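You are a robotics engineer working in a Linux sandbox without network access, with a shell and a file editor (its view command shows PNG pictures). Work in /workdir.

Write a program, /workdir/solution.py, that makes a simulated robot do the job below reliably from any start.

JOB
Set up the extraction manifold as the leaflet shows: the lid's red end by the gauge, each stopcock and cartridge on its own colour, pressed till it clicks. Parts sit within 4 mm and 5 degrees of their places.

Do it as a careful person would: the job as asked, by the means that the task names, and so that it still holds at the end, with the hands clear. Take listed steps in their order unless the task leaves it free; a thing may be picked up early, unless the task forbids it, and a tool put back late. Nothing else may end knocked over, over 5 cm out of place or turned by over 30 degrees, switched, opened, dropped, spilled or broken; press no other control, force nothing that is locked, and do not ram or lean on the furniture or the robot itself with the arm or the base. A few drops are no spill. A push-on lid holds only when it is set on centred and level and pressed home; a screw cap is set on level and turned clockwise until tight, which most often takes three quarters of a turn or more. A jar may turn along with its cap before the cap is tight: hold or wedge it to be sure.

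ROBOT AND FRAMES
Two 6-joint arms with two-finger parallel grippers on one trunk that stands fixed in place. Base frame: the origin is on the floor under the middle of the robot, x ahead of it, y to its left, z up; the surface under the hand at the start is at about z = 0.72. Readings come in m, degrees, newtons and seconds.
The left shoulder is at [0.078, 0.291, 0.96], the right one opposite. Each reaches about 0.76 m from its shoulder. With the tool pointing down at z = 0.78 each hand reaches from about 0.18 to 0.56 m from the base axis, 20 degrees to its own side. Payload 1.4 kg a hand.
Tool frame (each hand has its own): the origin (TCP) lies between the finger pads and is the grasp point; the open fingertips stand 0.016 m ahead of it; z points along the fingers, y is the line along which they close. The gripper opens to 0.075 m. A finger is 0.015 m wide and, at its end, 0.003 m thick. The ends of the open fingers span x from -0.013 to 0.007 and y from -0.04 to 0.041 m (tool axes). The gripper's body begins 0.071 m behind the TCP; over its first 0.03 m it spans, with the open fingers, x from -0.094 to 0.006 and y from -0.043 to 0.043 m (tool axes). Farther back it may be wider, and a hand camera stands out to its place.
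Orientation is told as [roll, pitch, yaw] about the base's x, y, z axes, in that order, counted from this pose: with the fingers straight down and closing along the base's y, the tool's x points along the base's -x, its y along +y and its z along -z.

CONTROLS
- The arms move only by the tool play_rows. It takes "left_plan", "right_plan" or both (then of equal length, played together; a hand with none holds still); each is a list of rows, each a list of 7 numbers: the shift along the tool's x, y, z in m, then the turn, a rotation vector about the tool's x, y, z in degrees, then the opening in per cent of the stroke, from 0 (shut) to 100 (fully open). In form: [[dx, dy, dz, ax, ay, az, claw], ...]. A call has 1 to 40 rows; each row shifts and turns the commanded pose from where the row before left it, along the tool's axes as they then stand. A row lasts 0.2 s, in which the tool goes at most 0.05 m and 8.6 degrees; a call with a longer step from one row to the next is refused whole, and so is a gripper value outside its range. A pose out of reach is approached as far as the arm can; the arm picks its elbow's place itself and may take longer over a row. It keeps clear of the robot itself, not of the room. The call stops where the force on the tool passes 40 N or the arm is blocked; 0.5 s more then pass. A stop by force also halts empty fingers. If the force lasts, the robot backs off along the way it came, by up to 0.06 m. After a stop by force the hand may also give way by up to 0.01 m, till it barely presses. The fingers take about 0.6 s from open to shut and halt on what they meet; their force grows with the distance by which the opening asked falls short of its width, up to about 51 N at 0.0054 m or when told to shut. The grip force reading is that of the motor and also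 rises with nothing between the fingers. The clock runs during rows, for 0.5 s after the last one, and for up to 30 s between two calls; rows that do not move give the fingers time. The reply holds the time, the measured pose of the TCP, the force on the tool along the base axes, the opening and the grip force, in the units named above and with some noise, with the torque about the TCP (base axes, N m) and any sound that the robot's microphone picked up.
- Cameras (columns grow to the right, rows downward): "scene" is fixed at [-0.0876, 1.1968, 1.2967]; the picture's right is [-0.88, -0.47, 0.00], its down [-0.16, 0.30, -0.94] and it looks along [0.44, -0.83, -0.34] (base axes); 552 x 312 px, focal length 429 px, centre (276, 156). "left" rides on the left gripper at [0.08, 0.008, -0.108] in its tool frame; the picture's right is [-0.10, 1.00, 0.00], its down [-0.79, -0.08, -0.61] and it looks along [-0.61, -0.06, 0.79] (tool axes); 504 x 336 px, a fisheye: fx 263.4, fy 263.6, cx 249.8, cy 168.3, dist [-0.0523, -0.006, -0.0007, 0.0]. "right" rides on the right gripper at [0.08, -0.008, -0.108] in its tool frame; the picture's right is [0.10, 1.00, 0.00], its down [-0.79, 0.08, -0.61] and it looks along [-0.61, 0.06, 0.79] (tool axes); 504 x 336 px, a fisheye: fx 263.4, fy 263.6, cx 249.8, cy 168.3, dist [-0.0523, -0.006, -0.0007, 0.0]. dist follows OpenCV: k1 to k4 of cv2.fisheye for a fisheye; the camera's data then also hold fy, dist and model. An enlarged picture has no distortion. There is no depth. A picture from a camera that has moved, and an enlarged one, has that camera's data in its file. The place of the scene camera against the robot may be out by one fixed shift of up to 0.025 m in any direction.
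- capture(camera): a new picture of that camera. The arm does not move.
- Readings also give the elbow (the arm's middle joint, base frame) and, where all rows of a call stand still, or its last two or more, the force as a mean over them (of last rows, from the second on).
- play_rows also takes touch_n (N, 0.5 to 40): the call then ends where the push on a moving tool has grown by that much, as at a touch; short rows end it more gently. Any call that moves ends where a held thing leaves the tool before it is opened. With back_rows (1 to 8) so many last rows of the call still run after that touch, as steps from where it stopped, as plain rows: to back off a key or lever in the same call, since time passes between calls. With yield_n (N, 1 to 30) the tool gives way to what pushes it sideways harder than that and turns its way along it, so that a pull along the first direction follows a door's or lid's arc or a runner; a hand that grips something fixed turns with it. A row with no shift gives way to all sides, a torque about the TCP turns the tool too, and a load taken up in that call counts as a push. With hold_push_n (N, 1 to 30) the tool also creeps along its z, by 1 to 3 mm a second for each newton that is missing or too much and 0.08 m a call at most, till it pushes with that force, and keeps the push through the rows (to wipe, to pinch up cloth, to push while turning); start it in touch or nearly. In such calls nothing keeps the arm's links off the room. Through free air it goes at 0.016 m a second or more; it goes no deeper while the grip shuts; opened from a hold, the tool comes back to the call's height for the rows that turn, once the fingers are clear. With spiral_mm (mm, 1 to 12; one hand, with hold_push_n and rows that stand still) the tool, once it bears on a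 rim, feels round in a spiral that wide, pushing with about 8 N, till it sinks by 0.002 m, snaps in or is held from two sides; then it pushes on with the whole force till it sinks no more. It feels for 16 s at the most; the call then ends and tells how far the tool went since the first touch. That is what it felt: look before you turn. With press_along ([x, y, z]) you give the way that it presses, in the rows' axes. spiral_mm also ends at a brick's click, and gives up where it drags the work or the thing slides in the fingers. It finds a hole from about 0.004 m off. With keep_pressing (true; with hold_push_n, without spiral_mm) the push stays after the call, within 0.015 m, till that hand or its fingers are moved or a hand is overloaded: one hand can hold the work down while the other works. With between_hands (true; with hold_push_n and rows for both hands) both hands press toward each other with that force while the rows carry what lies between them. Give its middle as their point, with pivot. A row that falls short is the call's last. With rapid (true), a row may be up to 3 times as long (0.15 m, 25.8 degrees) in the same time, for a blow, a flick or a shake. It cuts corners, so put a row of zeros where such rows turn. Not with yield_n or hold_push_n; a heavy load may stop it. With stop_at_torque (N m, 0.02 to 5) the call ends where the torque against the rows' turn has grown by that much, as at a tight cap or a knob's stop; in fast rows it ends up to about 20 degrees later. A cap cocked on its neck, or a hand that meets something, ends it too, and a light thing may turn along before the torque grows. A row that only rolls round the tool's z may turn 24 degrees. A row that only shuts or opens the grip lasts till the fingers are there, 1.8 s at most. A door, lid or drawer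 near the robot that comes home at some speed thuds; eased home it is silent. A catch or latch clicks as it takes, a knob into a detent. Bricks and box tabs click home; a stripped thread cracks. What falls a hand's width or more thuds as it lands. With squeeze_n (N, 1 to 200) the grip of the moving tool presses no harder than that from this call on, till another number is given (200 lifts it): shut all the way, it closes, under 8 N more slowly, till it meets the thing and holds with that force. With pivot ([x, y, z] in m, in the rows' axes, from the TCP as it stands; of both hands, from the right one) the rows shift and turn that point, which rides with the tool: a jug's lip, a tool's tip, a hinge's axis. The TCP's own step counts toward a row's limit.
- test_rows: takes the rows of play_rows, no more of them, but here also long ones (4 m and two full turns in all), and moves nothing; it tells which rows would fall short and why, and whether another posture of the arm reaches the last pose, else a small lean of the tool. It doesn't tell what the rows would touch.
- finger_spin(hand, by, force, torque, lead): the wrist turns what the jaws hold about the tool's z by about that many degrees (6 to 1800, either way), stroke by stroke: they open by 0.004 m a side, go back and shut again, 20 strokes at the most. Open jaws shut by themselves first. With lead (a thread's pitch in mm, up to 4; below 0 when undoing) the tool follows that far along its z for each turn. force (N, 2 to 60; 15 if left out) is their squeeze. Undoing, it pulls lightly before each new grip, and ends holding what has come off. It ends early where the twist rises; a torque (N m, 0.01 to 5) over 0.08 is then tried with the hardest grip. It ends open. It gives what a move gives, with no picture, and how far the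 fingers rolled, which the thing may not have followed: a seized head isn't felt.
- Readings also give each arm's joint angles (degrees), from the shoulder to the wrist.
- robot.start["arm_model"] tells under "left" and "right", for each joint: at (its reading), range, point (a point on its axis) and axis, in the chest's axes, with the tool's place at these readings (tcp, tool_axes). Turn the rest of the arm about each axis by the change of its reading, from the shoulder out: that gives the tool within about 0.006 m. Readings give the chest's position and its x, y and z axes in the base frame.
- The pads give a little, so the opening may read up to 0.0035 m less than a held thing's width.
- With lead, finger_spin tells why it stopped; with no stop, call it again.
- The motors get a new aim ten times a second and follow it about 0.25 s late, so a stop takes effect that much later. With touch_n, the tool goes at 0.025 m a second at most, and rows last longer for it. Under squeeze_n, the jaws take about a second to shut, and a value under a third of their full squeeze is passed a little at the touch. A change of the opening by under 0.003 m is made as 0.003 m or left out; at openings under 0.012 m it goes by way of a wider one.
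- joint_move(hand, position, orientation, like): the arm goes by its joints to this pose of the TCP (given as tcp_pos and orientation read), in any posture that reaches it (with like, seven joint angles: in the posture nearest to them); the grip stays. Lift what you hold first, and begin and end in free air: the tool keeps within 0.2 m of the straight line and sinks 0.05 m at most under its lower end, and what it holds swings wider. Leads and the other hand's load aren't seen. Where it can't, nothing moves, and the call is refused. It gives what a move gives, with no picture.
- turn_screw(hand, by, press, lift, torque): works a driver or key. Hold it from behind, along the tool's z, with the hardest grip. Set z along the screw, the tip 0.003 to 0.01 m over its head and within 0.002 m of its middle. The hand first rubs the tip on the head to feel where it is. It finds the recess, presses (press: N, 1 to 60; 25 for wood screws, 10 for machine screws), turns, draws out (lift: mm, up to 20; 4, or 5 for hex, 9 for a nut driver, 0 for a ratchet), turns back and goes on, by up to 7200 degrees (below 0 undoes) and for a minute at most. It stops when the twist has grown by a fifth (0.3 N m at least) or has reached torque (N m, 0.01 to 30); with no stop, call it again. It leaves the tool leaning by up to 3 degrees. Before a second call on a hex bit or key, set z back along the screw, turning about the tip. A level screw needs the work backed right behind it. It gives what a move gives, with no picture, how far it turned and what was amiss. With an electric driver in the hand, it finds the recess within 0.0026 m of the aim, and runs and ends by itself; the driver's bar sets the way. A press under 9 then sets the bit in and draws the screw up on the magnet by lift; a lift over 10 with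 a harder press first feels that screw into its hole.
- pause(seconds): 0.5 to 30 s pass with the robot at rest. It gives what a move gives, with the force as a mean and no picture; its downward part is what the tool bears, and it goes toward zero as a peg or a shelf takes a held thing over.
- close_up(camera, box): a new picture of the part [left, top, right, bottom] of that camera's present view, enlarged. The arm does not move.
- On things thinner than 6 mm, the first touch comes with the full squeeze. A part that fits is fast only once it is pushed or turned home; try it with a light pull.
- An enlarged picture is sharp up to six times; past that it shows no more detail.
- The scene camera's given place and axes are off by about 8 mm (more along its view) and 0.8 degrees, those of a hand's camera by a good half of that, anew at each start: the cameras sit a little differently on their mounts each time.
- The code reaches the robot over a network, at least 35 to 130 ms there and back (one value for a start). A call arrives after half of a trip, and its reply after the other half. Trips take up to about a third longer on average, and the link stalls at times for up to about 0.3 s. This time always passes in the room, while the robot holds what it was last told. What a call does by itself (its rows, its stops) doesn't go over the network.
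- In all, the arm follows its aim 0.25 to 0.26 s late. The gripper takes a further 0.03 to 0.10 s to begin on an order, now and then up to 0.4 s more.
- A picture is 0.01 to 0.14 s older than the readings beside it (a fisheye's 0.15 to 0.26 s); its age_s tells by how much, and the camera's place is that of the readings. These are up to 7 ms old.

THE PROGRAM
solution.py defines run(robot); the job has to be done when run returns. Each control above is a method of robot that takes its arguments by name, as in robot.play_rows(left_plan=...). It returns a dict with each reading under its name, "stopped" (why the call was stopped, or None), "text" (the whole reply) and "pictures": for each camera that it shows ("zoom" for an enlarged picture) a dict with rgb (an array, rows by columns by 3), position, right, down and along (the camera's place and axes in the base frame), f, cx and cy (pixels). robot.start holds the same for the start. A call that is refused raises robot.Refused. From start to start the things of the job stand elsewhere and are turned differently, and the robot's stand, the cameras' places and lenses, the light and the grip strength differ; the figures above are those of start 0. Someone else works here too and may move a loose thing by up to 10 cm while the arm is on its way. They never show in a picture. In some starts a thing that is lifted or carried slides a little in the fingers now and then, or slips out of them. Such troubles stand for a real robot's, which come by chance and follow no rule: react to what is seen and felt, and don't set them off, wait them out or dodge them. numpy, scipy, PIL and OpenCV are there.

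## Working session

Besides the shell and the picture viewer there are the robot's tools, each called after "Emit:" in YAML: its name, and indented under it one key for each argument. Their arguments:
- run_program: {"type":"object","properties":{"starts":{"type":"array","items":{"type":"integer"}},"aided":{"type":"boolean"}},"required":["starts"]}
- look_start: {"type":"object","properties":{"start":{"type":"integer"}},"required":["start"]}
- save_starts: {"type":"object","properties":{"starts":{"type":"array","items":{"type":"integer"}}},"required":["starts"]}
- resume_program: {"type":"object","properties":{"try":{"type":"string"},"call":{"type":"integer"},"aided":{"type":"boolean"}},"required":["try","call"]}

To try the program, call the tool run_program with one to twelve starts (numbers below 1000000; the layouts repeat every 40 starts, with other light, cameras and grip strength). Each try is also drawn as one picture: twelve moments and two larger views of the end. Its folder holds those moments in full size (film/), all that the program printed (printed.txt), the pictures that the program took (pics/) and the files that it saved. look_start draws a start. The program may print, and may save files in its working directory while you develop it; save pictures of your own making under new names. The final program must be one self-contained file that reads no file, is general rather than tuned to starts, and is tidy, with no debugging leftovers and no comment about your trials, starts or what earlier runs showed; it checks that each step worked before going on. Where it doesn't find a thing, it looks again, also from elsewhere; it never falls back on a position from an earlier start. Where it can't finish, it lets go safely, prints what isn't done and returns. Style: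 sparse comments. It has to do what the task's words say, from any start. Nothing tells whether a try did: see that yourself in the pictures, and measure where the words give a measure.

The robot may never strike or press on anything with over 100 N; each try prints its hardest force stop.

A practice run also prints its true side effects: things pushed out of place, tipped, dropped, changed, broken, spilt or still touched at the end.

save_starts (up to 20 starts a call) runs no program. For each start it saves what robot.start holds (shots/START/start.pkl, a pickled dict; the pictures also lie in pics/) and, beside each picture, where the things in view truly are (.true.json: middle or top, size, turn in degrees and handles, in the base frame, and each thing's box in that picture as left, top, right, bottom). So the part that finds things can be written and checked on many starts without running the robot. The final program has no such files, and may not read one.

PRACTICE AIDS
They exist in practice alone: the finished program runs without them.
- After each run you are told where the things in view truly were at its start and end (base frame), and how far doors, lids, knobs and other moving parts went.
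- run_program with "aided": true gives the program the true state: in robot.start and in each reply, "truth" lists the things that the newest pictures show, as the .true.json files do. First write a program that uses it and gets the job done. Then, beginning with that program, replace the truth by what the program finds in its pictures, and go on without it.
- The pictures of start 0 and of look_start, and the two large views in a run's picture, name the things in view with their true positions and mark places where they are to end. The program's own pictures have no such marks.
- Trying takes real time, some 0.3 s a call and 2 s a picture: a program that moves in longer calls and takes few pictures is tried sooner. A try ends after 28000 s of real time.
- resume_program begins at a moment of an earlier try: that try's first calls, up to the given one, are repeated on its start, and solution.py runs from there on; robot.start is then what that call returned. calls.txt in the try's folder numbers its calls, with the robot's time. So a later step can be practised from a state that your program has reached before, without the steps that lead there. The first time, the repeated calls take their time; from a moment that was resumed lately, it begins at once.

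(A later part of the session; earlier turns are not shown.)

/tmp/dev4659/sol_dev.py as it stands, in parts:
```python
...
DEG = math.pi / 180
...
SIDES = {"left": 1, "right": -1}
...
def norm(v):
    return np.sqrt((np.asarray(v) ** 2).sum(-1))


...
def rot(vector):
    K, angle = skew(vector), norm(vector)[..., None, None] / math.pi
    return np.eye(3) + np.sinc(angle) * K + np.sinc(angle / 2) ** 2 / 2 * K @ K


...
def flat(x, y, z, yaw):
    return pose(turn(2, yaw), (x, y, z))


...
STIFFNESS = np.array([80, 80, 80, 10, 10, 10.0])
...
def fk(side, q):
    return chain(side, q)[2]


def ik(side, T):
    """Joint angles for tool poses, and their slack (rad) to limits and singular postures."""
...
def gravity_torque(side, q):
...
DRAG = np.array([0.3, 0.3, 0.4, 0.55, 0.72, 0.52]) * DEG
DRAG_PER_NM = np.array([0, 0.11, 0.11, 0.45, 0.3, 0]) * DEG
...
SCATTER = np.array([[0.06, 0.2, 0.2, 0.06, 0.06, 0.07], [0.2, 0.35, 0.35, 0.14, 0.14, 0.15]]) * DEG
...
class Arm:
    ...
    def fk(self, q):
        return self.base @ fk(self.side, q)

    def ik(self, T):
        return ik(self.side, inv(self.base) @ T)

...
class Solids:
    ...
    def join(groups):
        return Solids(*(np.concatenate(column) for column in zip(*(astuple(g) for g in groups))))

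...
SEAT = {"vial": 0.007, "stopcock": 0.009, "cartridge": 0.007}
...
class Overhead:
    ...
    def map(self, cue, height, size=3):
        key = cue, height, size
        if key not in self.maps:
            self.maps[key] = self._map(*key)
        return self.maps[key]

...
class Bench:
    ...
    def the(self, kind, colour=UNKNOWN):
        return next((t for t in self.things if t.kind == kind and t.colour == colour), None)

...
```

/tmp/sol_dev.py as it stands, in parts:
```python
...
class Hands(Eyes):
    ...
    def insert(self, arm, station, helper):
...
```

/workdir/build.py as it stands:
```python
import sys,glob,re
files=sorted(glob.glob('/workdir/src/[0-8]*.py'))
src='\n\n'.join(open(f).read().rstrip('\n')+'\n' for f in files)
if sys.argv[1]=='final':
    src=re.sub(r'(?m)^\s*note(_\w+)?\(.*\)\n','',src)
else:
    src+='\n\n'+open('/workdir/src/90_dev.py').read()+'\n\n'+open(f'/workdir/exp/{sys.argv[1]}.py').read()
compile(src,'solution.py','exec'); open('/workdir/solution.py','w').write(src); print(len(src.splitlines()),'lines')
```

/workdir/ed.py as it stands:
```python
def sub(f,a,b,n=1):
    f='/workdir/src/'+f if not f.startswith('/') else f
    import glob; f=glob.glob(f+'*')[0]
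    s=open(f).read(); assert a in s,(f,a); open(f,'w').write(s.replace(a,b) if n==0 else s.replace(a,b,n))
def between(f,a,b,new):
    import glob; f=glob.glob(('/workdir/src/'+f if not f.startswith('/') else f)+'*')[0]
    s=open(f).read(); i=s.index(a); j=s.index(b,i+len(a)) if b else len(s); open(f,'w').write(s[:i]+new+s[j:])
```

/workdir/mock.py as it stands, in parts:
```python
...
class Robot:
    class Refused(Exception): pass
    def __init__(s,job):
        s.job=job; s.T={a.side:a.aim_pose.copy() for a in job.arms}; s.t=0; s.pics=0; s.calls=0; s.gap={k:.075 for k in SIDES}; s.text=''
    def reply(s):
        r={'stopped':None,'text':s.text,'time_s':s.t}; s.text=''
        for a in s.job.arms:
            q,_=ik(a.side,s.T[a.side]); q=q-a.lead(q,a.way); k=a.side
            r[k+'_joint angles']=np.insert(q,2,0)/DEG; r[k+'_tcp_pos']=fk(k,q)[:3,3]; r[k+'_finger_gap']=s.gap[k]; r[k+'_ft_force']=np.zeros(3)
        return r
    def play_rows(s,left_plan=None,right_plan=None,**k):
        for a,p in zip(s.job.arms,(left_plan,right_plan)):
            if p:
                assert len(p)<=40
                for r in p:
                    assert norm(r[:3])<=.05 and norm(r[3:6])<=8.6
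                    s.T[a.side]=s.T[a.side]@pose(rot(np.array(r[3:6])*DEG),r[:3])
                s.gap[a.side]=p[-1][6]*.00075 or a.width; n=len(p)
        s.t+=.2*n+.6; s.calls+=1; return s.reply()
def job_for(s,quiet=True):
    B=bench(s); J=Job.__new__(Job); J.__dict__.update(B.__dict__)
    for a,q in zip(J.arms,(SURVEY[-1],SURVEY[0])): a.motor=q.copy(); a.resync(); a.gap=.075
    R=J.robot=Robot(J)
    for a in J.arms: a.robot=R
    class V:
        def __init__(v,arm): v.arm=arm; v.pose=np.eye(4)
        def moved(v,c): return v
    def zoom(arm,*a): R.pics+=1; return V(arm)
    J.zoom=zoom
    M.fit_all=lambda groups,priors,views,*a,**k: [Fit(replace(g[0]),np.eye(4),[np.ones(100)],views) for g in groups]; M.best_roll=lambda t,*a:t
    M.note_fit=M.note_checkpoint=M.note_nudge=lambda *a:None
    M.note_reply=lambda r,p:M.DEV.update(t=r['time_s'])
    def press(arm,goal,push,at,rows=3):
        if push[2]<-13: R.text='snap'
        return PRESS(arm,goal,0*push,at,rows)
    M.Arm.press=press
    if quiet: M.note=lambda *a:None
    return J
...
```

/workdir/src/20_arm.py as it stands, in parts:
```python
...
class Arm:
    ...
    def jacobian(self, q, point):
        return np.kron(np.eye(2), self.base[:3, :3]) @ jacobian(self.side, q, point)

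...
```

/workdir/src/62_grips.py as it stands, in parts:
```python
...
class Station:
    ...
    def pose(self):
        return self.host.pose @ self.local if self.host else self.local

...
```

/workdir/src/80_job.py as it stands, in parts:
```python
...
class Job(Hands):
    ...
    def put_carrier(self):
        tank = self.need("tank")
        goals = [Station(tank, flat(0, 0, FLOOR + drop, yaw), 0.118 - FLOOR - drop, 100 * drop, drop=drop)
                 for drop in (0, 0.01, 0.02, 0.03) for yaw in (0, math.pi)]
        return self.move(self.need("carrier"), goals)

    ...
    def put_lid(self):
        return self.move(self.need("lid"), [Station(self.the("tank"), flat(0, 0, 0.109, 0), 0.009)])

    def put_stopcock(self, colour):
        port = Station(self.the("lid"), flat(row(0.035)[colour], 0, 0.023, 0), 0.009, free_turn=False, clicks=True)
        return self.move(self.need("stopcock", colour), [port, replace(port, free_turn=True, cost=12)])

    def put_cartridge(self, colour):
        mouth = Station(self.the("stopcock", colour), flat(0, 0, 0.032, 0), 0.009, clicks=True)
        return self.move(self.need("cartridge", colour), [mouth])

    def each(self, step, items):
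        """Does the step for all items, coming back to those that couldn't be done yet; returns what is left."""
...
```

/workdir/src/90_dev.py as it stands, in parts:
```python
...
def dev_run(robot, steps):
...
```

```bash
cd /workdir && python3 - <<'EOF'
from ed import *
between('/workdir/mock.py','    def __init__(s,job):','def job_for','''    def __init__(s,job):
        s.job=job; s.T={a.side:a.aim_pose.copy() for a in job.arms}; s.t=0; s.pics=0; s.calls=0; s.gap={k:.075 for k in SIDES}; s.text=''
        s.q={a.side:a.motor.copy() for a in job.arms}; s.rng=np.random.default_rng(0)
    def reply(s):
        r={'stopped':None,'text':s.text,'time_s':s.t}; s.text=''
        for k,q in s.q.items():
            r[k+'_joint angles']=np.insert(q,2,0)/DEG; r[k+'_tcp_pos']=fk(k,q)[:3,3]; r[k+'_finger_gap']=s.gap[k]; r[k+'_ft_force']=np.zeros(3)
        return r
    def play_rows(s,left_plan=None,right_plan=None,**k):
        for a,p in zip(s.job.arms,(left_plan,right_plan)):
            if p:
                assert len(p)<=40
                for r in p:
                    assert norm(r[:3])<=.05 and norm(r[3:6])<=8.6
                    s.T[a.side]=s.T[a.side]@pose(rot(np.array(r[3:6])*DEG),r[:3])
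                    aim=ik(a.side,s.T[a.side])[0]; q=s.q[a.side]
                    aim=aim-(a.weight*a.jacobian(q,a.tip)[2]/STIFFNESS if a.weight else 0)
                    F=DRAG+DRAG_PER_NM*abs(gravity_torque(a.side,q))
                    s.q[a.side]=np.where(abs(aim-q)>F+.02*DEG,aim-np.sign(aim-q)*(F-s.rng.random(6)*SCATTER[0]),q)
                s.gap[a.side]=p[-1][6]*.00075 or a.width; n=len(p)
        s.t+=.2*n+.6; s.calls+=1; return s.reply()
''')
EOF
python3 mock.py 0 2>&1 | cut -c1-150 | grep -v "arrived\|travel\|watch" | tail -70
```

```text
[0] == carrier
[0] leg left 1.133 tilt 20 [-5.41  0.   71.92] w0.032 to tank [0.52 0.14 0.73]
[4] aimed 0 [ 0.67 -0.12] [-0.06 -0.07 -0.  ]
[7] aimed 1 [ 0.38 -0.15] [-0.05 -0.17 -0.  ]
[9] shut 0.032 [ 0.43 -0.    0.72] 0.04726
[11] seat 0.3202 tank 0 0
[24] aimed 0 [0.93 0.  ] [-0.   -0.16  0.13]
[26] dipped [-1.68  0.3  -3.59]
[27] PECK carrier tank 0 [ -2.4    0.63 -10.6 ]
[32] lowered [-0.2  -0.41  1.26]
[36] SEATED carrier [-0.  0.  0.] [0. 0. 0.]
[36] == vial
[36] leg left 0.1526 tilt -0 [ 0.57  2.13 93.  ] w0.016 to carrier [0.43 0.14 0.73]
[40] aimed 0 [-0.28 -0.1 ] [0.04 0.01 0.01]
[41] aimed 0 [ 1.07 -0.44] [-0.06 -0.63  0.01]
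[44] shut 0.016 [-1.03 -0.   -0.2 ] -0.6349
[46] seat 0.137 carrier 82.5 0
[63] aimed 5 [ 0.54 -0.14] [ 0.01 -0.12  0.42]
[65] dipped [-1.38  0.55 -4.86]
[66] PECK vial carrier 0 [ -1.01   0.47 -10.12]
[69] lowered [ 0.16 -0.6   0.1 ]
[74] SEATED vial [ 0. -0.  0.] [0. 0. 0.]
[74] == lid
[74] leg right 5.761 tilt 50 [ 9.55 -0.   32.  ] w0.028 to tank [0.47 0.14 0.84]
[85] aimed 0 [0.11 0.23] [ 0.01 -0.03  0.02]
[86] aimed 0 [0.83 0.8 ] [ 0.14 -0.29  0.03]
[89] shut 0.028 [0.06 0.   0.18] -0.1243
[91] seat 0.7263 tank -90 0
[103] lowered [-0.07 -0.13 -0.27]
[107] leg left 0.839 tilt 20 [-5.41  0.   34.42] w0.028 to tank [0.52 0.14 0.83]
[115] aimed 0 [-0.04 -0.25] [ 0.   -0.    0.01]
[116] aimed 0 [ 0.54 -0.64] [-0.13 -0.43  0.01]
[119] shut 0.028 [-0.6   0.    0.23] -0.1318
[121] seat 0.1258 tank 0 0
[132] aimed 1 [0.32 0.44] [-0.07 -0.64 -0.1 ]
[135] tilting -1 -1 [1.85 3.02 8.1 ] [ 5.   -1.73  0.03]
[137] tilting -1 -1 [-1.62  0.07  7.91] [ 5.   -1.65  0.  ]
[138] tilting -1 -1 [-1.12 -0.3   0.08] [-0.11  0.24 -0.03]
[140] tilting -1 -1 [-1.04 -0.09  0.09] [-0.05  0.22 -0.01]
[141] lowered [-1.04 -0.1   0.09]
[145] SEATED lid [-0.  0.  0.] [0. 0. 0.]
[145] == green stopcock
[145] leg left 0.5204 tilt 30 [-10.5   -1.38  43.53] w0.013 to lid [0.54 0.14 0.85]
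[155] aimed 0 [-0.26 -0.  ] [ 0.03 -0.07 -0.02]
[157] aimed 0 [ 0.09 -1.03] [-0.25 -0.3  -0.03]
[159] shut 0.013 [-0.95 -0.    0.45] -0.2962
[161] seat 0.1622 lid 0 0
[170] aimed 0 [-0.35 -0.  ] [ 0.04  0.05 -0.06]
[171] dipped [-0.42  0.35 -4.67]
[172] PECK stopcock lid 0 [-0.28  0.36 -9.91]
[174] press 7 [-0.14  0.3  -0.28]
[175] press 14 [-0.14  0.3  -0.28]
[179] SEATED green stopcock [0. 0. 0.] [0. 0. 0.]
[179] == green cartridge
[179] leg right 2.182 tilt 90 [ 8.72  1.15 26.  ] w0.015 to green stopcock [0.54 0.14 0.88]
[186] aimed 0 [ 0.16 -0.23] [-0.02 -0.04  0.  ]
[188] aimed 1 [ 0.41 -0.26] [-0.02 -0.2   0.  ]
[191] shut 0.015 [-2.08 -0.   -3.7 ] -0.6041
[193] seat 0.1854 green stopcock -112.5 0
[202] aimed 0 [0.03 0.26] [ 0.01  0.01 -0.03]
[204] dipped [-0.23 -0.49 -3.66]
[205] PECK cartridge stopcock 0 [ -0.04  -0.47 -10.41]
[206] press 7 [-0.41  0.28 -0.72]
[208] press 14 [-0.41  0.28 -0.72]
[213] SEATED green cartridge [-0.  0.  0.] [0. 0. 0.]
38 105 5.18138853
```

```bash
cd /workdir && cat > t51.py <<'EOF'
from mock import *
for s in map(int,sys.argv[1:]):
    J=job_for(s); out=[]; t0=time.process_time()
    def nt(*a):
        if a[0]=='==': out.append(' |'+''.join(w[0] for w in str(a[1]).split()))
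        if a[0]=='leg': out.append(f" {a[1][0]}{a[2]:.0f}t{a[4]:.0f}")
        if a[0]=='seat' and a[1]>5: out.append(f" SEAT{a[1]:.0f}")
        if a[0] in('TROUBLE','STUCK'): out.append(f" [{a[1]}]")
    M.note=nt
    J.put_carrier(); J.each(J.put_vial,[t for t in J.things if t.kind=='vial'])
    if not J.put_lid():
        l=J.the('lid'); l.host=J.the('tank'); l.pose=l.host.pose@flat(0,0,.109,0)
    a=J.each(J.put_stopcock,range(6)); b=J.each(J.put_cartridge,[c for c in range(6) if c not in a])
    print(s,f"t{J.robot.t:.0f} pics{J.robot.pics} cpu{time.process_time()-t0:.0f}",a,b,''.join(out),flush=True)
EOF
cat > exp/c.py <<'EOF'
def run(robot):
    def steps(job):
        job.put_carrier()
        job.each(job.put_vial, [t for t in job.things if t.kind == "vial"][:2])
        if job.put_lid():
            done = [c for c in (2, 3) if job.put_stopcock(c)]
            [job.put_cartridge(c) for c in done]
    dev_run(robot, steps)
EOF
python3 build.py c; nohup python3 t51.py 0 1 2 3 4 5 6 7 8 9 10 11 > /tmp/t51.txt 2>&1 &
```

```text
2526 lines
```

Emit:
run_program:
  starts: [0,2,3,6,7,10]

```text
start 0: the program ran to its end; ended at 2007 s after 1076 calls; force stops 0; side effects: spe cartridge green is still touched; picture: runs/013_start0/film.png
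truly, at the start (base frame, m): vacuum tank middle [0.518, 0.132, 0.779], turned 0.0 degrees; vial carrier middle [0.533, 0.354, 0.753], turned -98.0 degrees; collection vial middle [0.32, 0.447, 0.773], turned -79.0 degrees; collection vial middle [0.328, 0.408, 0.773], turned -79.0 degrees; collection vial middle [0.335, 0.369, 0.773], turned -79.0 degrees; collection vial middle [0.343, 0.329, 0.773], turned -79.0 degrees; collection vial middle [0.351, 0.29, 0.773], turned -79.0 degrees; collection vial middle [0.358, 0.251, 0.773], turned -79.0 degrees; manifold lid middle [0.638, -0.128, 0.736], turned 140.0 degrees; red stopcock middle [0.407, -0.112, 0.728], turned -39.0 degrees; orange stopcock middle [0.329, 0.094, 0.728], turned -88.0 degrees; yellow stopcock middle [0.386, -0.321, 0.728], turned 159.0 degrees; green stopcock middle [0.365, -0.105, 0.749], turned -90.0 degrees; blue stopcock middle [0.302, -0.007, 0.728], turned 24.0 degrees; purple stopcock middle [0.413, -0.228, 0.728], turned -49.0 degrees; red cartridge middle [0.468, -0.028, 0.763], turned -89.0 degrees
truly, at the end (base frame, m): vacuum tank middle [0.518, 0.132, 0.779], turned 0.0 degrees; vial carrier middle [0.528, 0.143, 0.762], turned -180.0 degrees; collection vial middle [0.32, 0.447, 0.773], turned -79.0 degrees; collection vial middle [0.328, 0.408, 0.773], turned -79.0 degrees; collection vial middle [0.336, 0.369, 0.773], turned -79.0 degrees; collection vial middle [0.344, 0.329, 0.773], turned -79.0 degrees; collection vial middle [0.511, 0.144, 0.78], turned -97.0 degrees; collection vial middle [0.44, 0.143, 0.78], turned -82.0 degrees; manifold lid middle [0.527, 0.143, 0.846], turned 1.0 degrees; red stopcock middle [0.407, -0.112, 0.728], turned -39.0 degrees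; orange stopcock middle [0.329, 0.094, 0.728], turned -88.0 degrees; yellow stopcock middle [0.507, 0.143, 0.874], turned -97.0 degrees; green stopcock middle [0.545, 0.141, 0.874], turned 1.0 degrees; blue stopcock middle [0.302, -0.007, 0.728], turned 24.0 degrees; purple stopcock middle [0.413, -0.228, 0.728], turned -49.0 degrees; red cartridge middle [0.468, -0.028, 0.763], turned -89.0 degrees

start 2: the program ran to its end; ended at 517 s after 342 calls; force stops 0; side effects: none; picture: runs/013_start2/film.png
truly, at the start (base frame, m): vacuum tank middle [0.429, 0.156, 0.779], turned 175.0 degrees; vial carrier middle [0.544, 0.439, 0.753], turned 88.0 degrees; collection vial middle [0.347, 0.463, 0.773], turned -59.0 degrees; collection vial middle [0.367, 0.428, 0.773], turned -59.0 degrees; collection vial middle [0.387, 0.394, 0.773], turned -59.0 degrees; collection vial middle [0.408, 0.36, 0.773], turned -59.0 degrees; collection vial middle [0.428, 0.325, 0.773], turned -59.0 degrees; collection vial middle [0.449, 0.291, 0.773], turned -59.0 degrees; manifold lid middle [0.64, -0.184, 0.736], turned -168.0 degrees; red stopcock middle [0.365, -0.145, 0.749], turned -90.0 degrees; orange stopcock middle [0.308, 0.046, 0.728], turned -74.0 degrees; yellow stopcock middle [0.334, -0.31, 0.728], turned 29.0 degrees; green stopcock middle [0.297, -0.037, 0.728], turned 64.0 degrees; blue stopcock middle [0.365, -0.065, 0.749], turned -90.0 degrees; purple stopcock middle [0.316, -0.223, 0.728], turned -61.0 degrees; red cartridge middle [0.474, -0.084, 0.763], turned -93.0 degrees
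truly, at the end (base frame, m): vacuum tank middle [0.429, 0.156, 0.779], turned 175.0 degrees; vial carrier middle [0.417, 0.147, 0.762], turned -4.0 degrees; collection vial middle [0.347, 0.463, 0.773], turned -59.0 degrees; collection vial middle [0.367, 0.429, 0.773], turned -59.0 degrees; collection vial middle [0.388, 0.394, 0.773], turned -59.0 degrees; collection vial middle [0.409, 0.36, 0.773], turned -59.0 degrees; collection vial middle [0.4, 0.149, 0.78], turned -94.0 degrees; collection vial middle [0.365, 0.152, 0.78], turned -87.0 degrees; manifold lid middle [0.418, 0.145, 0.846], turned 176.0 degrees; red stopcock middle [0.365, -0.145, 0.749], turned -90.0 degrees; orange stopcock middle [0.308, 0.046, 0.728], turned -74.0 degrees; yellow stopcock middle [0.433, 0.144, 0.874], turned -93.0 degrees; green stopcock middle [0.297, -0.037, 0.728], turned 64.0 degrees; blue stopcock middle [0.365, -0.065, 0.749], turned -90.0 degrees; purple stopcock middle [0.316, -0.223, 0.728], turned -61.0 degrees; red cartridge middle [0.474, -0.084, 0.763], turned -93.0 degrees

start 3: the program ran to its end; ended at 260 s after 170 calls; force stops 0; side effects: none; picture: runs/013_start3/film.png
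truly, at the start (base frame, m): vacuum tank middle [0.44, 0.241, 0.779], turned 162.0 degrees; vial carrier middle [0.544, 0.522, 0.753], turned -90.0 degrees; collection vial middle [0.421, 0.654, 0.773], turned -94.0 degrees; collection vial middle [0.418, 0.614, 0.773], turned -94.0 degrees; collection vial middle [0.415, 0.574, 0.773], turned -94.0 degrees; collection vial middle [0.412, 0.534, 0.773], turned -94.0 degrees; collection vial middle [0.41, 0.494, 0.773], turned -94.0 degrees; collection vial middle [0.407, 0.454, 0.773], turned -94.0 degrees; manifold lid middle [0.647, -0.073, 0.736], turned -8.0 degrees; red stopcock middle [0.32, -0.039, 0.728], turned 124.0 degrees; orange stopcock middle [0.327, 0.106, 0.728], turned -20.0 degrees; yellow stopcock middle [0.364, -0.187, 0.728], turned 87.0 degrees; green stopcock middle [0.403, -0.012, 0.728], turned -169.0 degrees; blue stopcock middle [0.308, 0.027, 0.726], turned -52.0 degrees; purple stopcock middle [0.307, -0.137, 0.726], turned 49.0 degrees; red cartridge middle [0.428, 0.037, 0.729], turned -83.0 degrees
truly, at the end (base frame, m): vacuum tank middle [0.44, 0.241, 0.779], turned 162.0 degrees; vial carrier middle [0.427, 0.235, 0.762], turned 162.0 degrees; collection vial middle [0.421, 0.654, 0.773], turned -94.0 degrees; collection vial middle [0.418, 0.614, 0.773], turned -94.0 degrees; collection vial middle [0.416, 0.574, 0.773], turned -94.0 degrees; collection vial middle [0.413, 0.534, 0.773], turned -94.0 degrees; collection vial middle [0.412, 0.24, 0.78], turned -137.0 degrees; collection vial middle [0.377, 0.251, 0.78], turned -130.0 degrees; manifold lid middle [0.428, 0.233, 0.846], turned 162.0 degrees; red stopcock middle [0.32, -0.039, 0.728], turned 124.0 degrees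; orange stopcock middle [0.327, 0.106, 0.728], turned -20.0 degrees; yellow stopcock middle [0.364, -0.187, 0.728], turned 87.0 degrees; green stopcock middle [0.403, -0.012, 0.728], turned -169.0 degrees; blue stopcock middle [0.308, 0.027, 0.726], turned -52.0 degrees; purple stopcock middle [0.307, -0.137, 0.726], turned 49.0 degrees; red cartridge middle [0.428, 0.037, 0.729], turned -83.0 degrees

start 6: the program ran to its end; ended at 477 s after 371 calls; force stops 0; side effects: none; picture: runs/013_start6/film.png
truly, at the start (base frame, m): vacuum tank middle [0.562, 0.094, 0.779], turned 91.0 degrees; vial carrier middle [0.586, 0.396, 0.753], turned 97.0 degrees; collection vial middle [0.395, 0.442, 0.773], turned -78.0 degrees; collection vial middle [0.404, 0.403, 0.773], turned -78.0 degrees; collection vial middle [0.412, 0.364, 0.773], turned -78.0 degrees; collection vial middle [0.421, 0.325, 0.773], turned -78.0 degrees; collection vial middle [0.429, 0.286, 0.773], turned -78.0 degrees; collection vial middle [0.437, 0.246, 0.773], turned -78.0 degrees; manifold lid middle [0.659, -0.206, 0.736], turned -99.0 degrees; red stopcock middle [0.356, -0.187, 0.728], turned -43.0 degrees; orange stopcock middle [0.367, 0.038, 0.726], turned -68.0 degrees; yellow stopcock middle [0.356, -0.311, 0.728], turned 110.0 degrees; green stopcock middle [0.415, -0.155, 0.749], turned -90.0 degrees; blue stopcock middle [0.415, -0.115, 0.749], turned -90.0 degrees; purple stopcock middle [0.405, -0.303, 0.726], turned 86.0 degrees; red cartridge middle [0.52, -0.12, 0.763], turned -87.0 degrees
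truly, at the end (base frame, m): vacuum tank middle [0.562, 0.094, 0.779], turned 91.0 degrees; vial carrier middle [0.549, 0.104, 0.762], turned -89.0 degrees; collection vial middle [0.395, 0.442, 0.773], turned -78.0 degrees; collection vial middle [0.403, 0.403, 0.773], turned -78.0 degrees; collection vial middle [0.412, 0.364, 0.773], turned -78.0 degrees; collection vial middle [0.42, 0.325, 0.773], turned -78.0 degrees; collection vial middle [0.429, 0.285, 0.773], turned -78.0 degrees; collection vial middle [0.437, 0.245, 0.773], turned -33.0 degrees; manifold lid middle [0.659, -0.206, 0.736], turned -99.0 degrees; red stopcock middle [0.356, -0.187, 0.728], turned -43.0 degrees; orange stopcock middle [0.367, 0.038, 0.726], turned -68.0 degrees; yellow stopcock middle [0.356, -0.311, 0.728], turned 110.0 degrees; green stopcock middle [0.415, -0.155, 0.749], turned -90.0 degrees; blue stopcock middle [0.415, -0.115, 0.749], turned -90.0 degrees; purple stopcock middle [0.405, -0.303, 0.726], turned 86.0 degrees; red cartridge middle [0.52, -0.12, 0.763], turned -87.0 degrees

start 7: the program ran to its end; ended at 658 s after 447 calls; force stops 2, the hardest at 44 N; side effects: spe tap yellow is still touched; picture: runs/013_start7/film.png
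truly, at the start (base frame, m): vacuum tank middle [0.448, 0.201, 0.779], turned 1.0 degrees; vial carrier middle [0.564, 0.427, 0.753], turned -96.0 degrees; collection vial middle [0.426, 0.541, 0.773], turned -92.0 degrees; collection vial middle [0.424, 0.501, 0.773], turned -92.0 degrees; collection vial middle [0.423, 0.462, 0.773], turned -92.0 degrees; collection vial middle [0.421, 0.422, 0.773], turned -92.0 degrees; collection vial middle [0.419, 0.382, 0.773], turned -92.0 degrees; collection vial middle [0.417, 0.342, 0.773], turned -92.0 degrees; manifold lid middle [0.652, -0.129, 0.736], turned -155.0 degrees; red stopcock middle [0.294, -0.15, 0.728], turned -27.0 degrees; orange stopcock middle [0.403, 0.041, 0.726], turned -46.0 degrees; yellow stopcock middle [0.336, -0.248, 0.726], turned -126.0 degrees; green stopcock middle [0.365, -0.105, 0.749], turned -90.0 degrees; blue stopcock middle [0.505, 0.046, 0.728], turned 44.0 degrees; purple stopcock middle [0.365, -0.185, 0.749], turned -90.0 degrees; red cartridge middle [0.48, -0.052, 0.763], turned -90.0 degrees
truly, at the end (base frame, m): vacuum tank middle [0.448, 0.201, 0.779], turned 1.0 degrees; vial carrier middle [0.457, 0.213, 0.762], turned -179.0 degrees; collection vial middle [0.426, 0.541, 0.773], turned -93.0 degrees; collection vial middle [0.424, 0.501, 0.773], turned -93.0 degrees; collection vial middle [0.422, 0.462, 0.773], turned -93.0 degrees; collection vial middle [0.421, 0.422, 0.773], turned -93.0 degrees; collection vial middle [0.44, 0.214, 0.78], turned -113.0 degrees; collection vial middle [0.405, 0.212, 0.78], turned -115.0 degrees; manifold lid middle [0.457, 0.212, 0.846], turned 1.0 degrees; red stopcock middle [0.294, -0.15, 0.728], turned -27.0 degrees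; orange stopcock middle [0.403, 0.041, 0.726], turned -46.0 degrees; yellow stopcock middle [0.444, 0.207, 0.921], turned 100.0 degrees; green stopcock middle [0.395, -0.124, 0.744], turned 5.0 degrees; blue stopcock middle [0.505, 0.046, 0.728], turned 44.0 degrees; purple stopcock middle [0.411, -0.177, 0.749], turned -93.0 degrees; red cartridge middle [0.48, -0.052, 0.763], turned -90.0 degrees

start 10: the program ran to its end; ended at 500 s after 318 calls; force stops 0; side effects: spe lid is still touched; picture: runs/013_start10/film.png
truly, at the start (base frame, m): vacuum tank middle [0.452, 0.254, 0.779], turned -173.0 degrees; vial carrier middle [0.536, 0.53, 0.753], turned -89.0 degrees; collection vial middle [0.419, 0.634, 0.773], turned -99.0 degrees; collection vial middle [0.413, 0.594, 0.773], turned -99.0 degrees; collection vial middle [0.406, 0.555, 0.773], turned -99.0 degrees; collection vial middle [0.4, 0.515, 0.773], turned -99.0 degrees; collection vial middle [0.394, 0.476, 0.773], turned -99.0 degrees; collection vial middle [0.387, 0.437, 0.773], turned -99.0 degrees; manifold lid middle [0.623, -0.095, 0.736], turned -53.0 degrees; red stopcock middle [0.305, -0.075, 0.728], turned 143.0 degrees; orange stopcock middle [0.301, 0.115, 0.728], turned 28.0 degrees; yellow stopcock middle [0.311, -0.152, 0.728], turned -149.0 degrees; green stopcock middle [0.311, -0.005, 0.728], turned 26.0 degrees; blue stopcock middle [0.365, 0.035, 0.749], turned -90.0 degrees; purple stopcock middle [0.328, -0.077, 0.728], turned 153.0 degrees; red cartridge middle [0.463, 0.015, 0.763], turned -90.0 degrees
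truly, at the end (base frame, m): vacuum tank middle [0.448, 0.255, 0.779], turned -175.0 degrees; vial carrier middle [0.439, 0.245, 0.762], turned -175.0 degrees; collection vial middle [0.419, 0.634, 0.773], turned -99.0 degrees; collection vial middle [0.413, 0.595, 0.773], turned -99.0 degrees; collection vial middle [0.407, 0.555, 0.773], turned -99.0 degrees; collection vial middle [0.401, 0.515, 0.773], turned -99.0 degrees; collection vial middle [0.422, 0.243, 0.78], turned -139.0 degrees; collection vial middle [0.387, 0.24, 0.78], turned -143.0 degrees; manifold lid middle [0.439, 0.243, 0.846], turned -175.0 degrees; red stopcock middle [0.305, -0.075, 0.728], turned 143.0 degrees; orange stopcock middle [0.301, 0.115, 0.728], turned 28.0 degrees; yellow stopcock middle [0.454, 0.245, 0.874], turned -100.0 degrees; green stopcock middle [0.399, 0.156, 0.726], turned 92.0 degrees; blue stopcock middle [0.365, 0.035, 0.749], turned -90.0 degrees; purple stopcock middle [0.328, -0.077, 0.728], turned 153.0 degrees; red cartridge middle [0.463, 0.015, 0.763], turned -90.0 degrees
```

```bash
cat /tmp/t51.txt
```

```text
0 t566 pics117 cpu23 [0, 1] []  |c l1t20 |v l0t-0 |v l0t15 |v l0t15 |v l0t30 |v l0t30 |v l0t30 |l r6t50 [no free way for the arm] r6t50 [no free way for the arm] r6t40 [no free way for the arm] r6t40 [no free way for the arm] r6t50 [no free way for the arm] r7t50 l2t10 |rs [the red stopcock can't be reached] |os [the orange stopcock can't be reached] |ys r13t70 SEAT12 |gs l1t30 |bs r13t70 SEAT12 |ps r16t90 SEAT12 |rs [the red stopcock can't be reached] |os [the orange stopcock can't be reached] |yc l1t30 |gc r2t90 |bc l1t45 |pc l1t45
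1 t1581 pics326 cpu51 [1, 5] [0, 2, 3, 4]  |c l1t10 |v l0t-0 |v l0t-0 |v l0t-0 |v l0t15 |v l0t15 |v l0t30 |l [the lid can't be reached] |rs l7t90 [the red stopcock can't be set down with this grip] SEAT12 |os [the orange stopcock can't be reached] |ys r7t70 [the yellow stopcock can't be set down with this grip] SEAT12 |gs l2t70 SEAT7 |bs l1t80 |ps r1t55 [the purple stopcock did not click] SEAT8 l1t15 [the purple stopcock did not click] SEAT8 l1t15 [the purple stopcock did not click] [the purple stopcock did not click] SEAT8 l1t-0 [the purple stopcock did not click] [the purple stopcock did not click] SEAT8 l1t-0 [the purple stopcock did not click] [the purple stopcock did not click] |os [the orange stopcock can't be reached] |ps SEAT8 l0t-0 [the purple stopcock did not click] [the purple stopcock did not click] SEAT8 l0t-0 [the purple stopcock did not click] [the purple stopcock did not click] SEAT8 l0t-0 [the purple stopcock did not click] [the purple stopcock did not click] SEAT8 l0t-0 [the purple stopcock did not click] [the purple stopcock did not click] |rc l1t-30 [the red cartridge did not click] [the red cartridge did not click] SEAT8 l2t62 [the red cartridge did not click] [the red cartridge did not click] SEAT7 l3t80 [the red cartridge did not click] [the red cartridge did not click] [the red cartridge can't be set down with this grip] [the red cartridge can't be set down with this grip] [the red cartridge can't be set down with this grip] [the red cartridge can't be set down with this grip] |yc [the yellow cartridge can't be reached] |gc r7t70 [no free way for the arm] r8t62 [no free way for the arm] r8t70 [no free way for the arm] r8t70 [no free way for the arm] r8t70 [no free way for the arm] r8t70 [no free way for the arm] r8t70 [no free way for the arm] r9t70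 [no free way for the arm] r9t70 [no free way for the arm] r8t62 [no free way for the arm] r9t70 [no free way for the arm] r9t62 [no free way for the arm] |bc l7t-75 [the blue cartridge can't be set down with this grip] [the blue cartridge can't be set down with this grip] [the blue cartridge can't be set down with this grip] [the blue cartridge can't be set down with this grip] [the blue cartridge can't be set down with this grip] [the blue cartridge can't be set down with this grip] [the blue cartridge can't be set down with this grip] [the blue cartridge can't be set down with this grip] [the blue cartridge can't be set down with this grip] [the blue cartridge can't be set down with this grip] [the blue cartridge can't be set down with this grip] [the blue cartridge can't be set down with this grip]
2 t368 pics78 cpu28 [1, 2, 3, 4, 5] [0]  |c l1t10 |v l0t15 |v l0t15 |v l0t15 |v l0t15 |v l0t15 |v l0t15 |l r2t40 |rs l1t30 |os [the orange stopcock can't be reached] |ys r9t70 [the yellow stopcock can't be set down with this grip] SEAT12 [the yellow stopcock did not click] [the yellow stopcock can't be set down with this grip] SEAT12 SEAT12 [the yellow stopcock can't be set down with this grip] [the yellow stopcock can't be set down with this grip] [the yellow stopcock can't be set down with this grip] [the yellow stopcock can't be set down with this grip] [the yellow stopcock can't be set down with this grip] [the yellow stopcock can't be set down with this grip] [the yellow stopcock can't be set down with this grip] [the yellow stopcock can't be set down with this grip] [the yellow stopcock can't be set down with this grip] |gs [the green stopcock can't be reached] |bs [the blue stopcock can't be reached] |ps [the purple stopcock can't be reached] |os [the orange stopcock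 can't be reached] |ys [the yellow stopcock can't be set down with this grip] [the yellow stopcock can't be set down with this grip] [the yellow stopcock can't be set down with this grip] [the yellow stopcock can't be set down with this grip] [the yellow stopcock can't be set down with this grip] [the yellow stopcock can't be set down with this grip] [the yellow stopcock can't be set down with this grip] [the yellow stopcock can't be set down with this grip] [the yellow stopcock can't be set down with this grip] [the yellow stopcock can't be set down with this grip] [the yellow stopcock can't be set down with this grip] [the yellow stopcock can't be set down with this grip] |gs [the green stopcock can't be reached] |bs [the blue stopcock can't be reached] |ps [the purple stopcock can't be reached] |rc [the red cartridge can't be reached]
3 t517 pics108 cpu15 [1, 2, 3] []  |c l1t20 |v l0t15 |v l0t30 |v l0t30 |v l0t30 |v l0t30 |v l0t15 |l r6t50 l1t-0 |rs l1t62 |os [the orange stopcock can't be reached] |ys [the yellow stopcock can't be reached] |gs [the green stopcock can't be reached] |bs l1t62 |ps r13t70 SEAT12 |os [the orange stopcock can't be reached] |ys [the yellow stopcock can't be reached] |gs [the green stopcock can't be reached] |rc r5t80 |bc r6t-42 l1t45 |pc l1t45
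4 t581 pics123 cpu25 [1, 3, 4] []  |c l1t20 |v l0t-0 |v l0t-0 |v l0t-0 |v l0t15 |v l0t15 |v l0t30 |l r5t40 l0t-0 |rs r6t-50 l0t45 |os l14t-75 [the orange stopcock can't be set down with this grip] [the orange stopcock can't be set down with this grip] [the orange stopcock can't be set down with this grip] [the orange stopcock can't be set down with this grip] [the orange stopcock can't be set down with this grip] [the orange stopcock can't be set down with this grip] [the orange stopcock can't be set down with this grip] [the orange stopcock can't be set down with this grip] [the orange stopcock can't be set down with this grip] [the orange stopcock can't be set down with this grip] [the orange stopcock can't be set down with this grip] [the orange stopcock can't be set down with this grip] |ys r10t80 [the yellow stopcock can't be set down with this grip] SEAT12 |gs [the green stopcock can't be reached] |bs [the blue stopcock can't be reached] |ps l3t-15 |os r0t55 [the orange stopcock can't be set down with this grip] [the orange stopcock can't be set down with this grip] [the orange stopcock can't be set down with this grip] [the orange stopcock can't be set down with this grip] [the orange stopcock can't be set down with this grip] [the orange stopcock can't be set down with this grip] [the orange stopcock can't be set down with this grip] [the orange stopcock can't be set down with this grip] [the orange stopcock can't be set down with this grip] [the orange stopcock can't be set down with this grip] [the orange stopcock can't be set down with this grip] [the orange stopcock can't be set down with this grip] |gs [the green stopcock can't be reached] |bs [the blue stopcock can't be reached] |rc l1t45 |yc r6t-60 l1t45 |pc r2t-42
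5 t630 pics136 cpu20 [1] []  |c l3t20 |v l0t-0 |v l0t-0 |v l0t15 |v l0t15 |v l0t15 |v l0t30 |l r7t40 l0t-0 |rs r6t-50 r0t45 |os [the orange stopcock can't be reached] |ys r14t90 SEAT12 |gs r1t55 |bs r13t70 SEAT12 |ps r9t80 [the purple stopcock can't be set down with this grip] SEAT12 |os [the orange stopcock can't be reached] |rc l1t-42 |yc l1t30 |gc r1t70 |bc l2t-60 |pc l1t30
6 t858 pics200 cpu48 [2, 4, 5] [0, 1, 3]  |c l4t40 |v l0t30 |v l0t30 |v l0t30 |v l0t30 |v l0t15 |v l0t30 |l r7t40 l1t40 |rs r21t90 SEAT12 |os l5t55 l0t45 |ys [the yellow stopcock can't be reached] |gs r4t-0 l0t45 |bs r5t-0 r4t-0 r4t-0 r4t-0 r4t-0 r4t-0 r4t-0 r4t-0 r4t-0 r4t-0 r4t-0 r4t-0 |ps r7t80 [the purple stopcock can't be set down with this grip] SEAT12 [the purple stopcock can't be set down with this grip] [the purple stopcock can't be set down with this grip] [the purple stopcock can't be set down with this grip] [the purple stopcock can't be set down with this grip] [the purple stopcock can't be set down with this grip] [the purple stopcock can't be set down with this grip] [the purple stopcock can't be set down with this grip] [the purple stopcock can't be set down with this grip] [the purple stopcock can't be set down with this grip] [the purple stopcock can't be set down with this grip] [the purple stopcock can't be set down with this grip] |ys [the yellow stopcock can't be reached] |bs [the blue stopcock can't be reached] |ps [the purple stopcock can't be set down with this grip] [the purple stopcock can't be set down with this grip] [the purple stopcock can't be set down with this grip] [the purple stopcock can't be set down with this grip] [the purple stopcock can't be set down with this grip] [the purple stopcock can't be set down with this grip] [the purple stopcock can't be set down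 with this grip] [the purple stopcock can't be set down with this grip] [the purple stopcock can't be set down with this grip] [the purple stopcock can't be set down with this grip] [the purple stopcock can't be set down with this grip] [the purple stopcock can't be set down with this grip] |rc l2t55 SEAT7 l2t90 [the red cartridge can't be set down with this grip] [the red cartridge can't be set down with this grip] [the red cartridge can't be set down with this grip] [the red cartridge can't be set down with this grip] [the red cartridge can't be set down with this grip] [the red cartridge can't be set down with this grip] [the red cartridge can't be set down with this grip] [the red cartridge can't be set down with this grip] [the red cartridge can't be set down with this grip] [the red cartridge can't be set down with this grip] [the red cartridge can't be set down with this grip] |oc r6t-42 l2t90 [the orange cartridge can't be set down with this grip] [the orange cartridge can't be set down with this grip] [the orange cartridge can't be set down with this grip] [the orange cartridge can't be set down with this grip] [the orange cartridge can't be set down with this grip] [the orange cartridge can't be set down with this grip] [the orange cartridge can't be set down with this grip] [the orange cartridge can't be set down with this grip] [the orange cartridge can't be set down with this grip] [the orange cartridge can't be set down with this grip] [the orange cartridge can't be set down with this grip] |gc r6t70 [the green cartridge can't be set down with this grip] [the green cartridge can't be set down with this grip] [the green cartridge can't be set down with this grip] [the green cartridge can't be set down with this grip] [the green cartridge can't be set down with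 this grip] [the green cartridge can't be set down with this grip] [the green cartridge can't be set down with this grip] [the green cartridge can't be set down with this grip] [the green cartridge can't be set down with this grip] [the green cartridge can't be set down with this grip] [the green cartridge can't be set down with this grip] [the green cartridge can't be set down with this grip]
7 t745 pics155 cpu20 [4] []  |c l1t10 |v l0t-0 |v l0t-0 |v l0t-0 |v l0t-0 |v l0t15 |v l0t15 |l r5t40 l1t-0 |rs r13t80 SEAT12 |os l14t80 SEAT13 |ys r6t55 l1t-0 |gs l1t15 |bs [the blue stopcock can't be reached] |ps l1t30 |bs [the blue stopcock can't be reached] |rc r1t45 |oc l1t45 |yc l1t45 |gc r6t-42 l1t45 |pc r1t80
8 t575 pics115 cpu20 [3, 4] []  |c l8t10 l5t55 |v r0t45 |v l0t30 |v r0t30 |v r0t45 |v r0t45 |v l4t-0 r0t30 |l [the lid can't be reached] |rs r22t90 SEAT12 |os r13t70 SEAT12 |ys r1t45 |gs [the green stopcock can't be reached] |bs [the blue stopcock can't be reached] |ps r5t62 [the purple stopcock can't be set down with this grip] SEAT12 |gs [the green stopcock can't be reached] |bs [the blue stopcock can't be reached] |rc r1t45 |oc r1t45 |yc r2t-60 |pc r1t70
9 t643 pics133 cpu25 [4] []  |c l3t40 |v r0t30 |v r0t30 |v r0t30 |v r0t30 |v r0t45 |v r0t45 |l [the lid can't be reached] |rs r11t80 [the red stopcock can't be set down with this grip] SEAT12 |os r13t90 SEAT12 |ys r7t80 [the yellow stopcock can't be set down with this grip] SEAT12 |gs r15t90 [the green stopcock can't be set down with this grip] SEAT12 |bs [the blue stopcock can't be reached] |ps r0t15 |bs [the blue stopcock can't be reached] |rc r2t-60 |oc r7t-75 [the orange cartridge can't be set down with this grip] [the orange cartridge can't be set down with this grip] [the orange cartridge can't be set down with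 this grip] [the orange cartridge can't be set down with this grip] [the orange cartridge can't be set down with this grip] [the orange cartridge can't be set down with this grip] [the orange cartridge can't be set down with this grip] [the orange cartridge can't be set down with this grip] [the orange cartridge can't be set down with this grip] [the orange cartridge can't be set down with this grip] [the orange cartridge can't be set down with this grip] [the orange cartridge can't be set down with this grip] |yc r2t70 |gc r2t70 |pc r1t90 |oc r3t-42 SEAT8 r1t45
10 t684 pics139 cpu35 [5] []  |c l1t10 |v l0t-0 |v l0t15 |v l0t15 |v l0t15 |v l0t15 |v l0t15 |l l6t50 l1t-0 |rs l6t80 [the red stopcock can't be set down with this grip] SEAT12 |os r11t90 [the orange stopcock can't be set down with this grip] SEAT12 |ys r11t90 [the yellow stopcock can't be set down with this grip] SEAT12 SEAT12 |gs r7t80 [the green stopcock can't be set down with this grip] SEAT12 |bs l1t-0 |ps l17t80 [the purple stopcock can't be set down with this grip] [the purple stopcock can't be set down with this grip] [the purple stopcock can't be set down with this grip] [the purple stopcock can't be set down with this grip] [the purple stopcock can't be set down with this grip] [the purple stopcock can't be set down with this grip] [the purple stopcock can't be set down with this grip] [the purple stopcock can't be set down with this grip] [the purple stopcock can't be set down with this grip] [the purple stopcock can't be set down with this grip] [the purple stopcock can't be set down with this grip] [the purple stopcock can't be set down with this grip] |ps [the purple stopcock can't be set down with this grip] [the purple stopcock can't be set down with this grip] [the purple stopcock can't be set down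 with this grip] [the purple stopcock can't be set down with this grip] [the purple stopcock can't be set down with this grip] [the purple stopcock can't be set down with this grip] [the purple stopcock can't be set down with this grip] [the purple stopcock can't be set down with this grip] [the purple stopcock can't be set down with this grip] [the purple stopcock can't be set down with this grip] [the purple stopcock can't be set down with this grip] [the purple stopcock can't be set down with this grip] |rc l1t15 |oc l1t30 |yc r6t-90 [the yellow cartridge can't be set down with this grip] [the yellow cartridge can't be set down with this grip] [the yellow cartridge can't be set down with this grip] [the yellow cartridge can't be set down with this grip] [the yellow cartridge can't be set down with this grip] [the yellow cartridge can't be set down with this grip] [the yellow cartridge can't be set down with this grip] [the yellow cartridge can't be set down with this grip] [the yellow cartridge can't be set down with this grip] [the yellow cartridge can't be set down with this grip] [the yellow cartridge can't be set down with this grip] [the yellow cartridge can't be set down with this grip] |gc r1t62 |bc l1t30 |yc l1t-50
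11 t514 pics108 cpu29 [0, 4, 5] [1, 2, 3]  |c l2t20 |v l0t-0 |v l0t-0 |v l0t15 |v l0t15 |v l0t15 |v l0t30 |l r2t50 |rs [the red stopcock can't be reached] |os l1t55 |ys l0t45 |gs l5t80 [the green stopcock can't be set down with this grip] SEAT12 |bs l1t70 [the blue stopcock can't be set down with this grip] [the blue stopcock can't be set down with this grip] [the blue stopcock can't be set down with this grip] [the blue stopcock can't be set down with this grip] [the blue stopcock can't be set down with this grip] [the blue stopcock can't be set down with this grip] [the blue stopcock can't be set down with this grip] [the blue stopcock can't be set down with this grip] [the blue stopcock can't be set down with this grip] [the blue stopcock can't be set down with this grip] [the blue stopcock can't be set down with this grip] [the blue stopcock can't be set down with this grip] |ps [the purple stopcock can't be reached] |rs [the red stopcock can't be reached] |bs [the blue stopcock can't be set down with this grip] [the blue stopcock can't be set down with this grip] [the blue stopcock can't be set down with this grip] [the blue stopcock can't be set down with this grip] [the blue stopcock can't be set down with this grip] [the blue stopcock can't be set down with this grip] [the blue stopcock can't be set down with this grip] [the blue stopcock can't be set down with this grip] [the blue stopcock can't be set down with this grip] [the blue stopcock can't be set down with this grip] [the blue stopcock can't be set down with this grip] [the blue stopcock can't be set down with this grip] |ps [the purple stopcock can't be reached] |oc r6t-42 l1t45 SEAT8 [the orange cartridge can't be reached] |yc l7t-30 SEAT15 [the yellow cartridge can't be reached] |gc [the green cartridge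 can't be reached]
```

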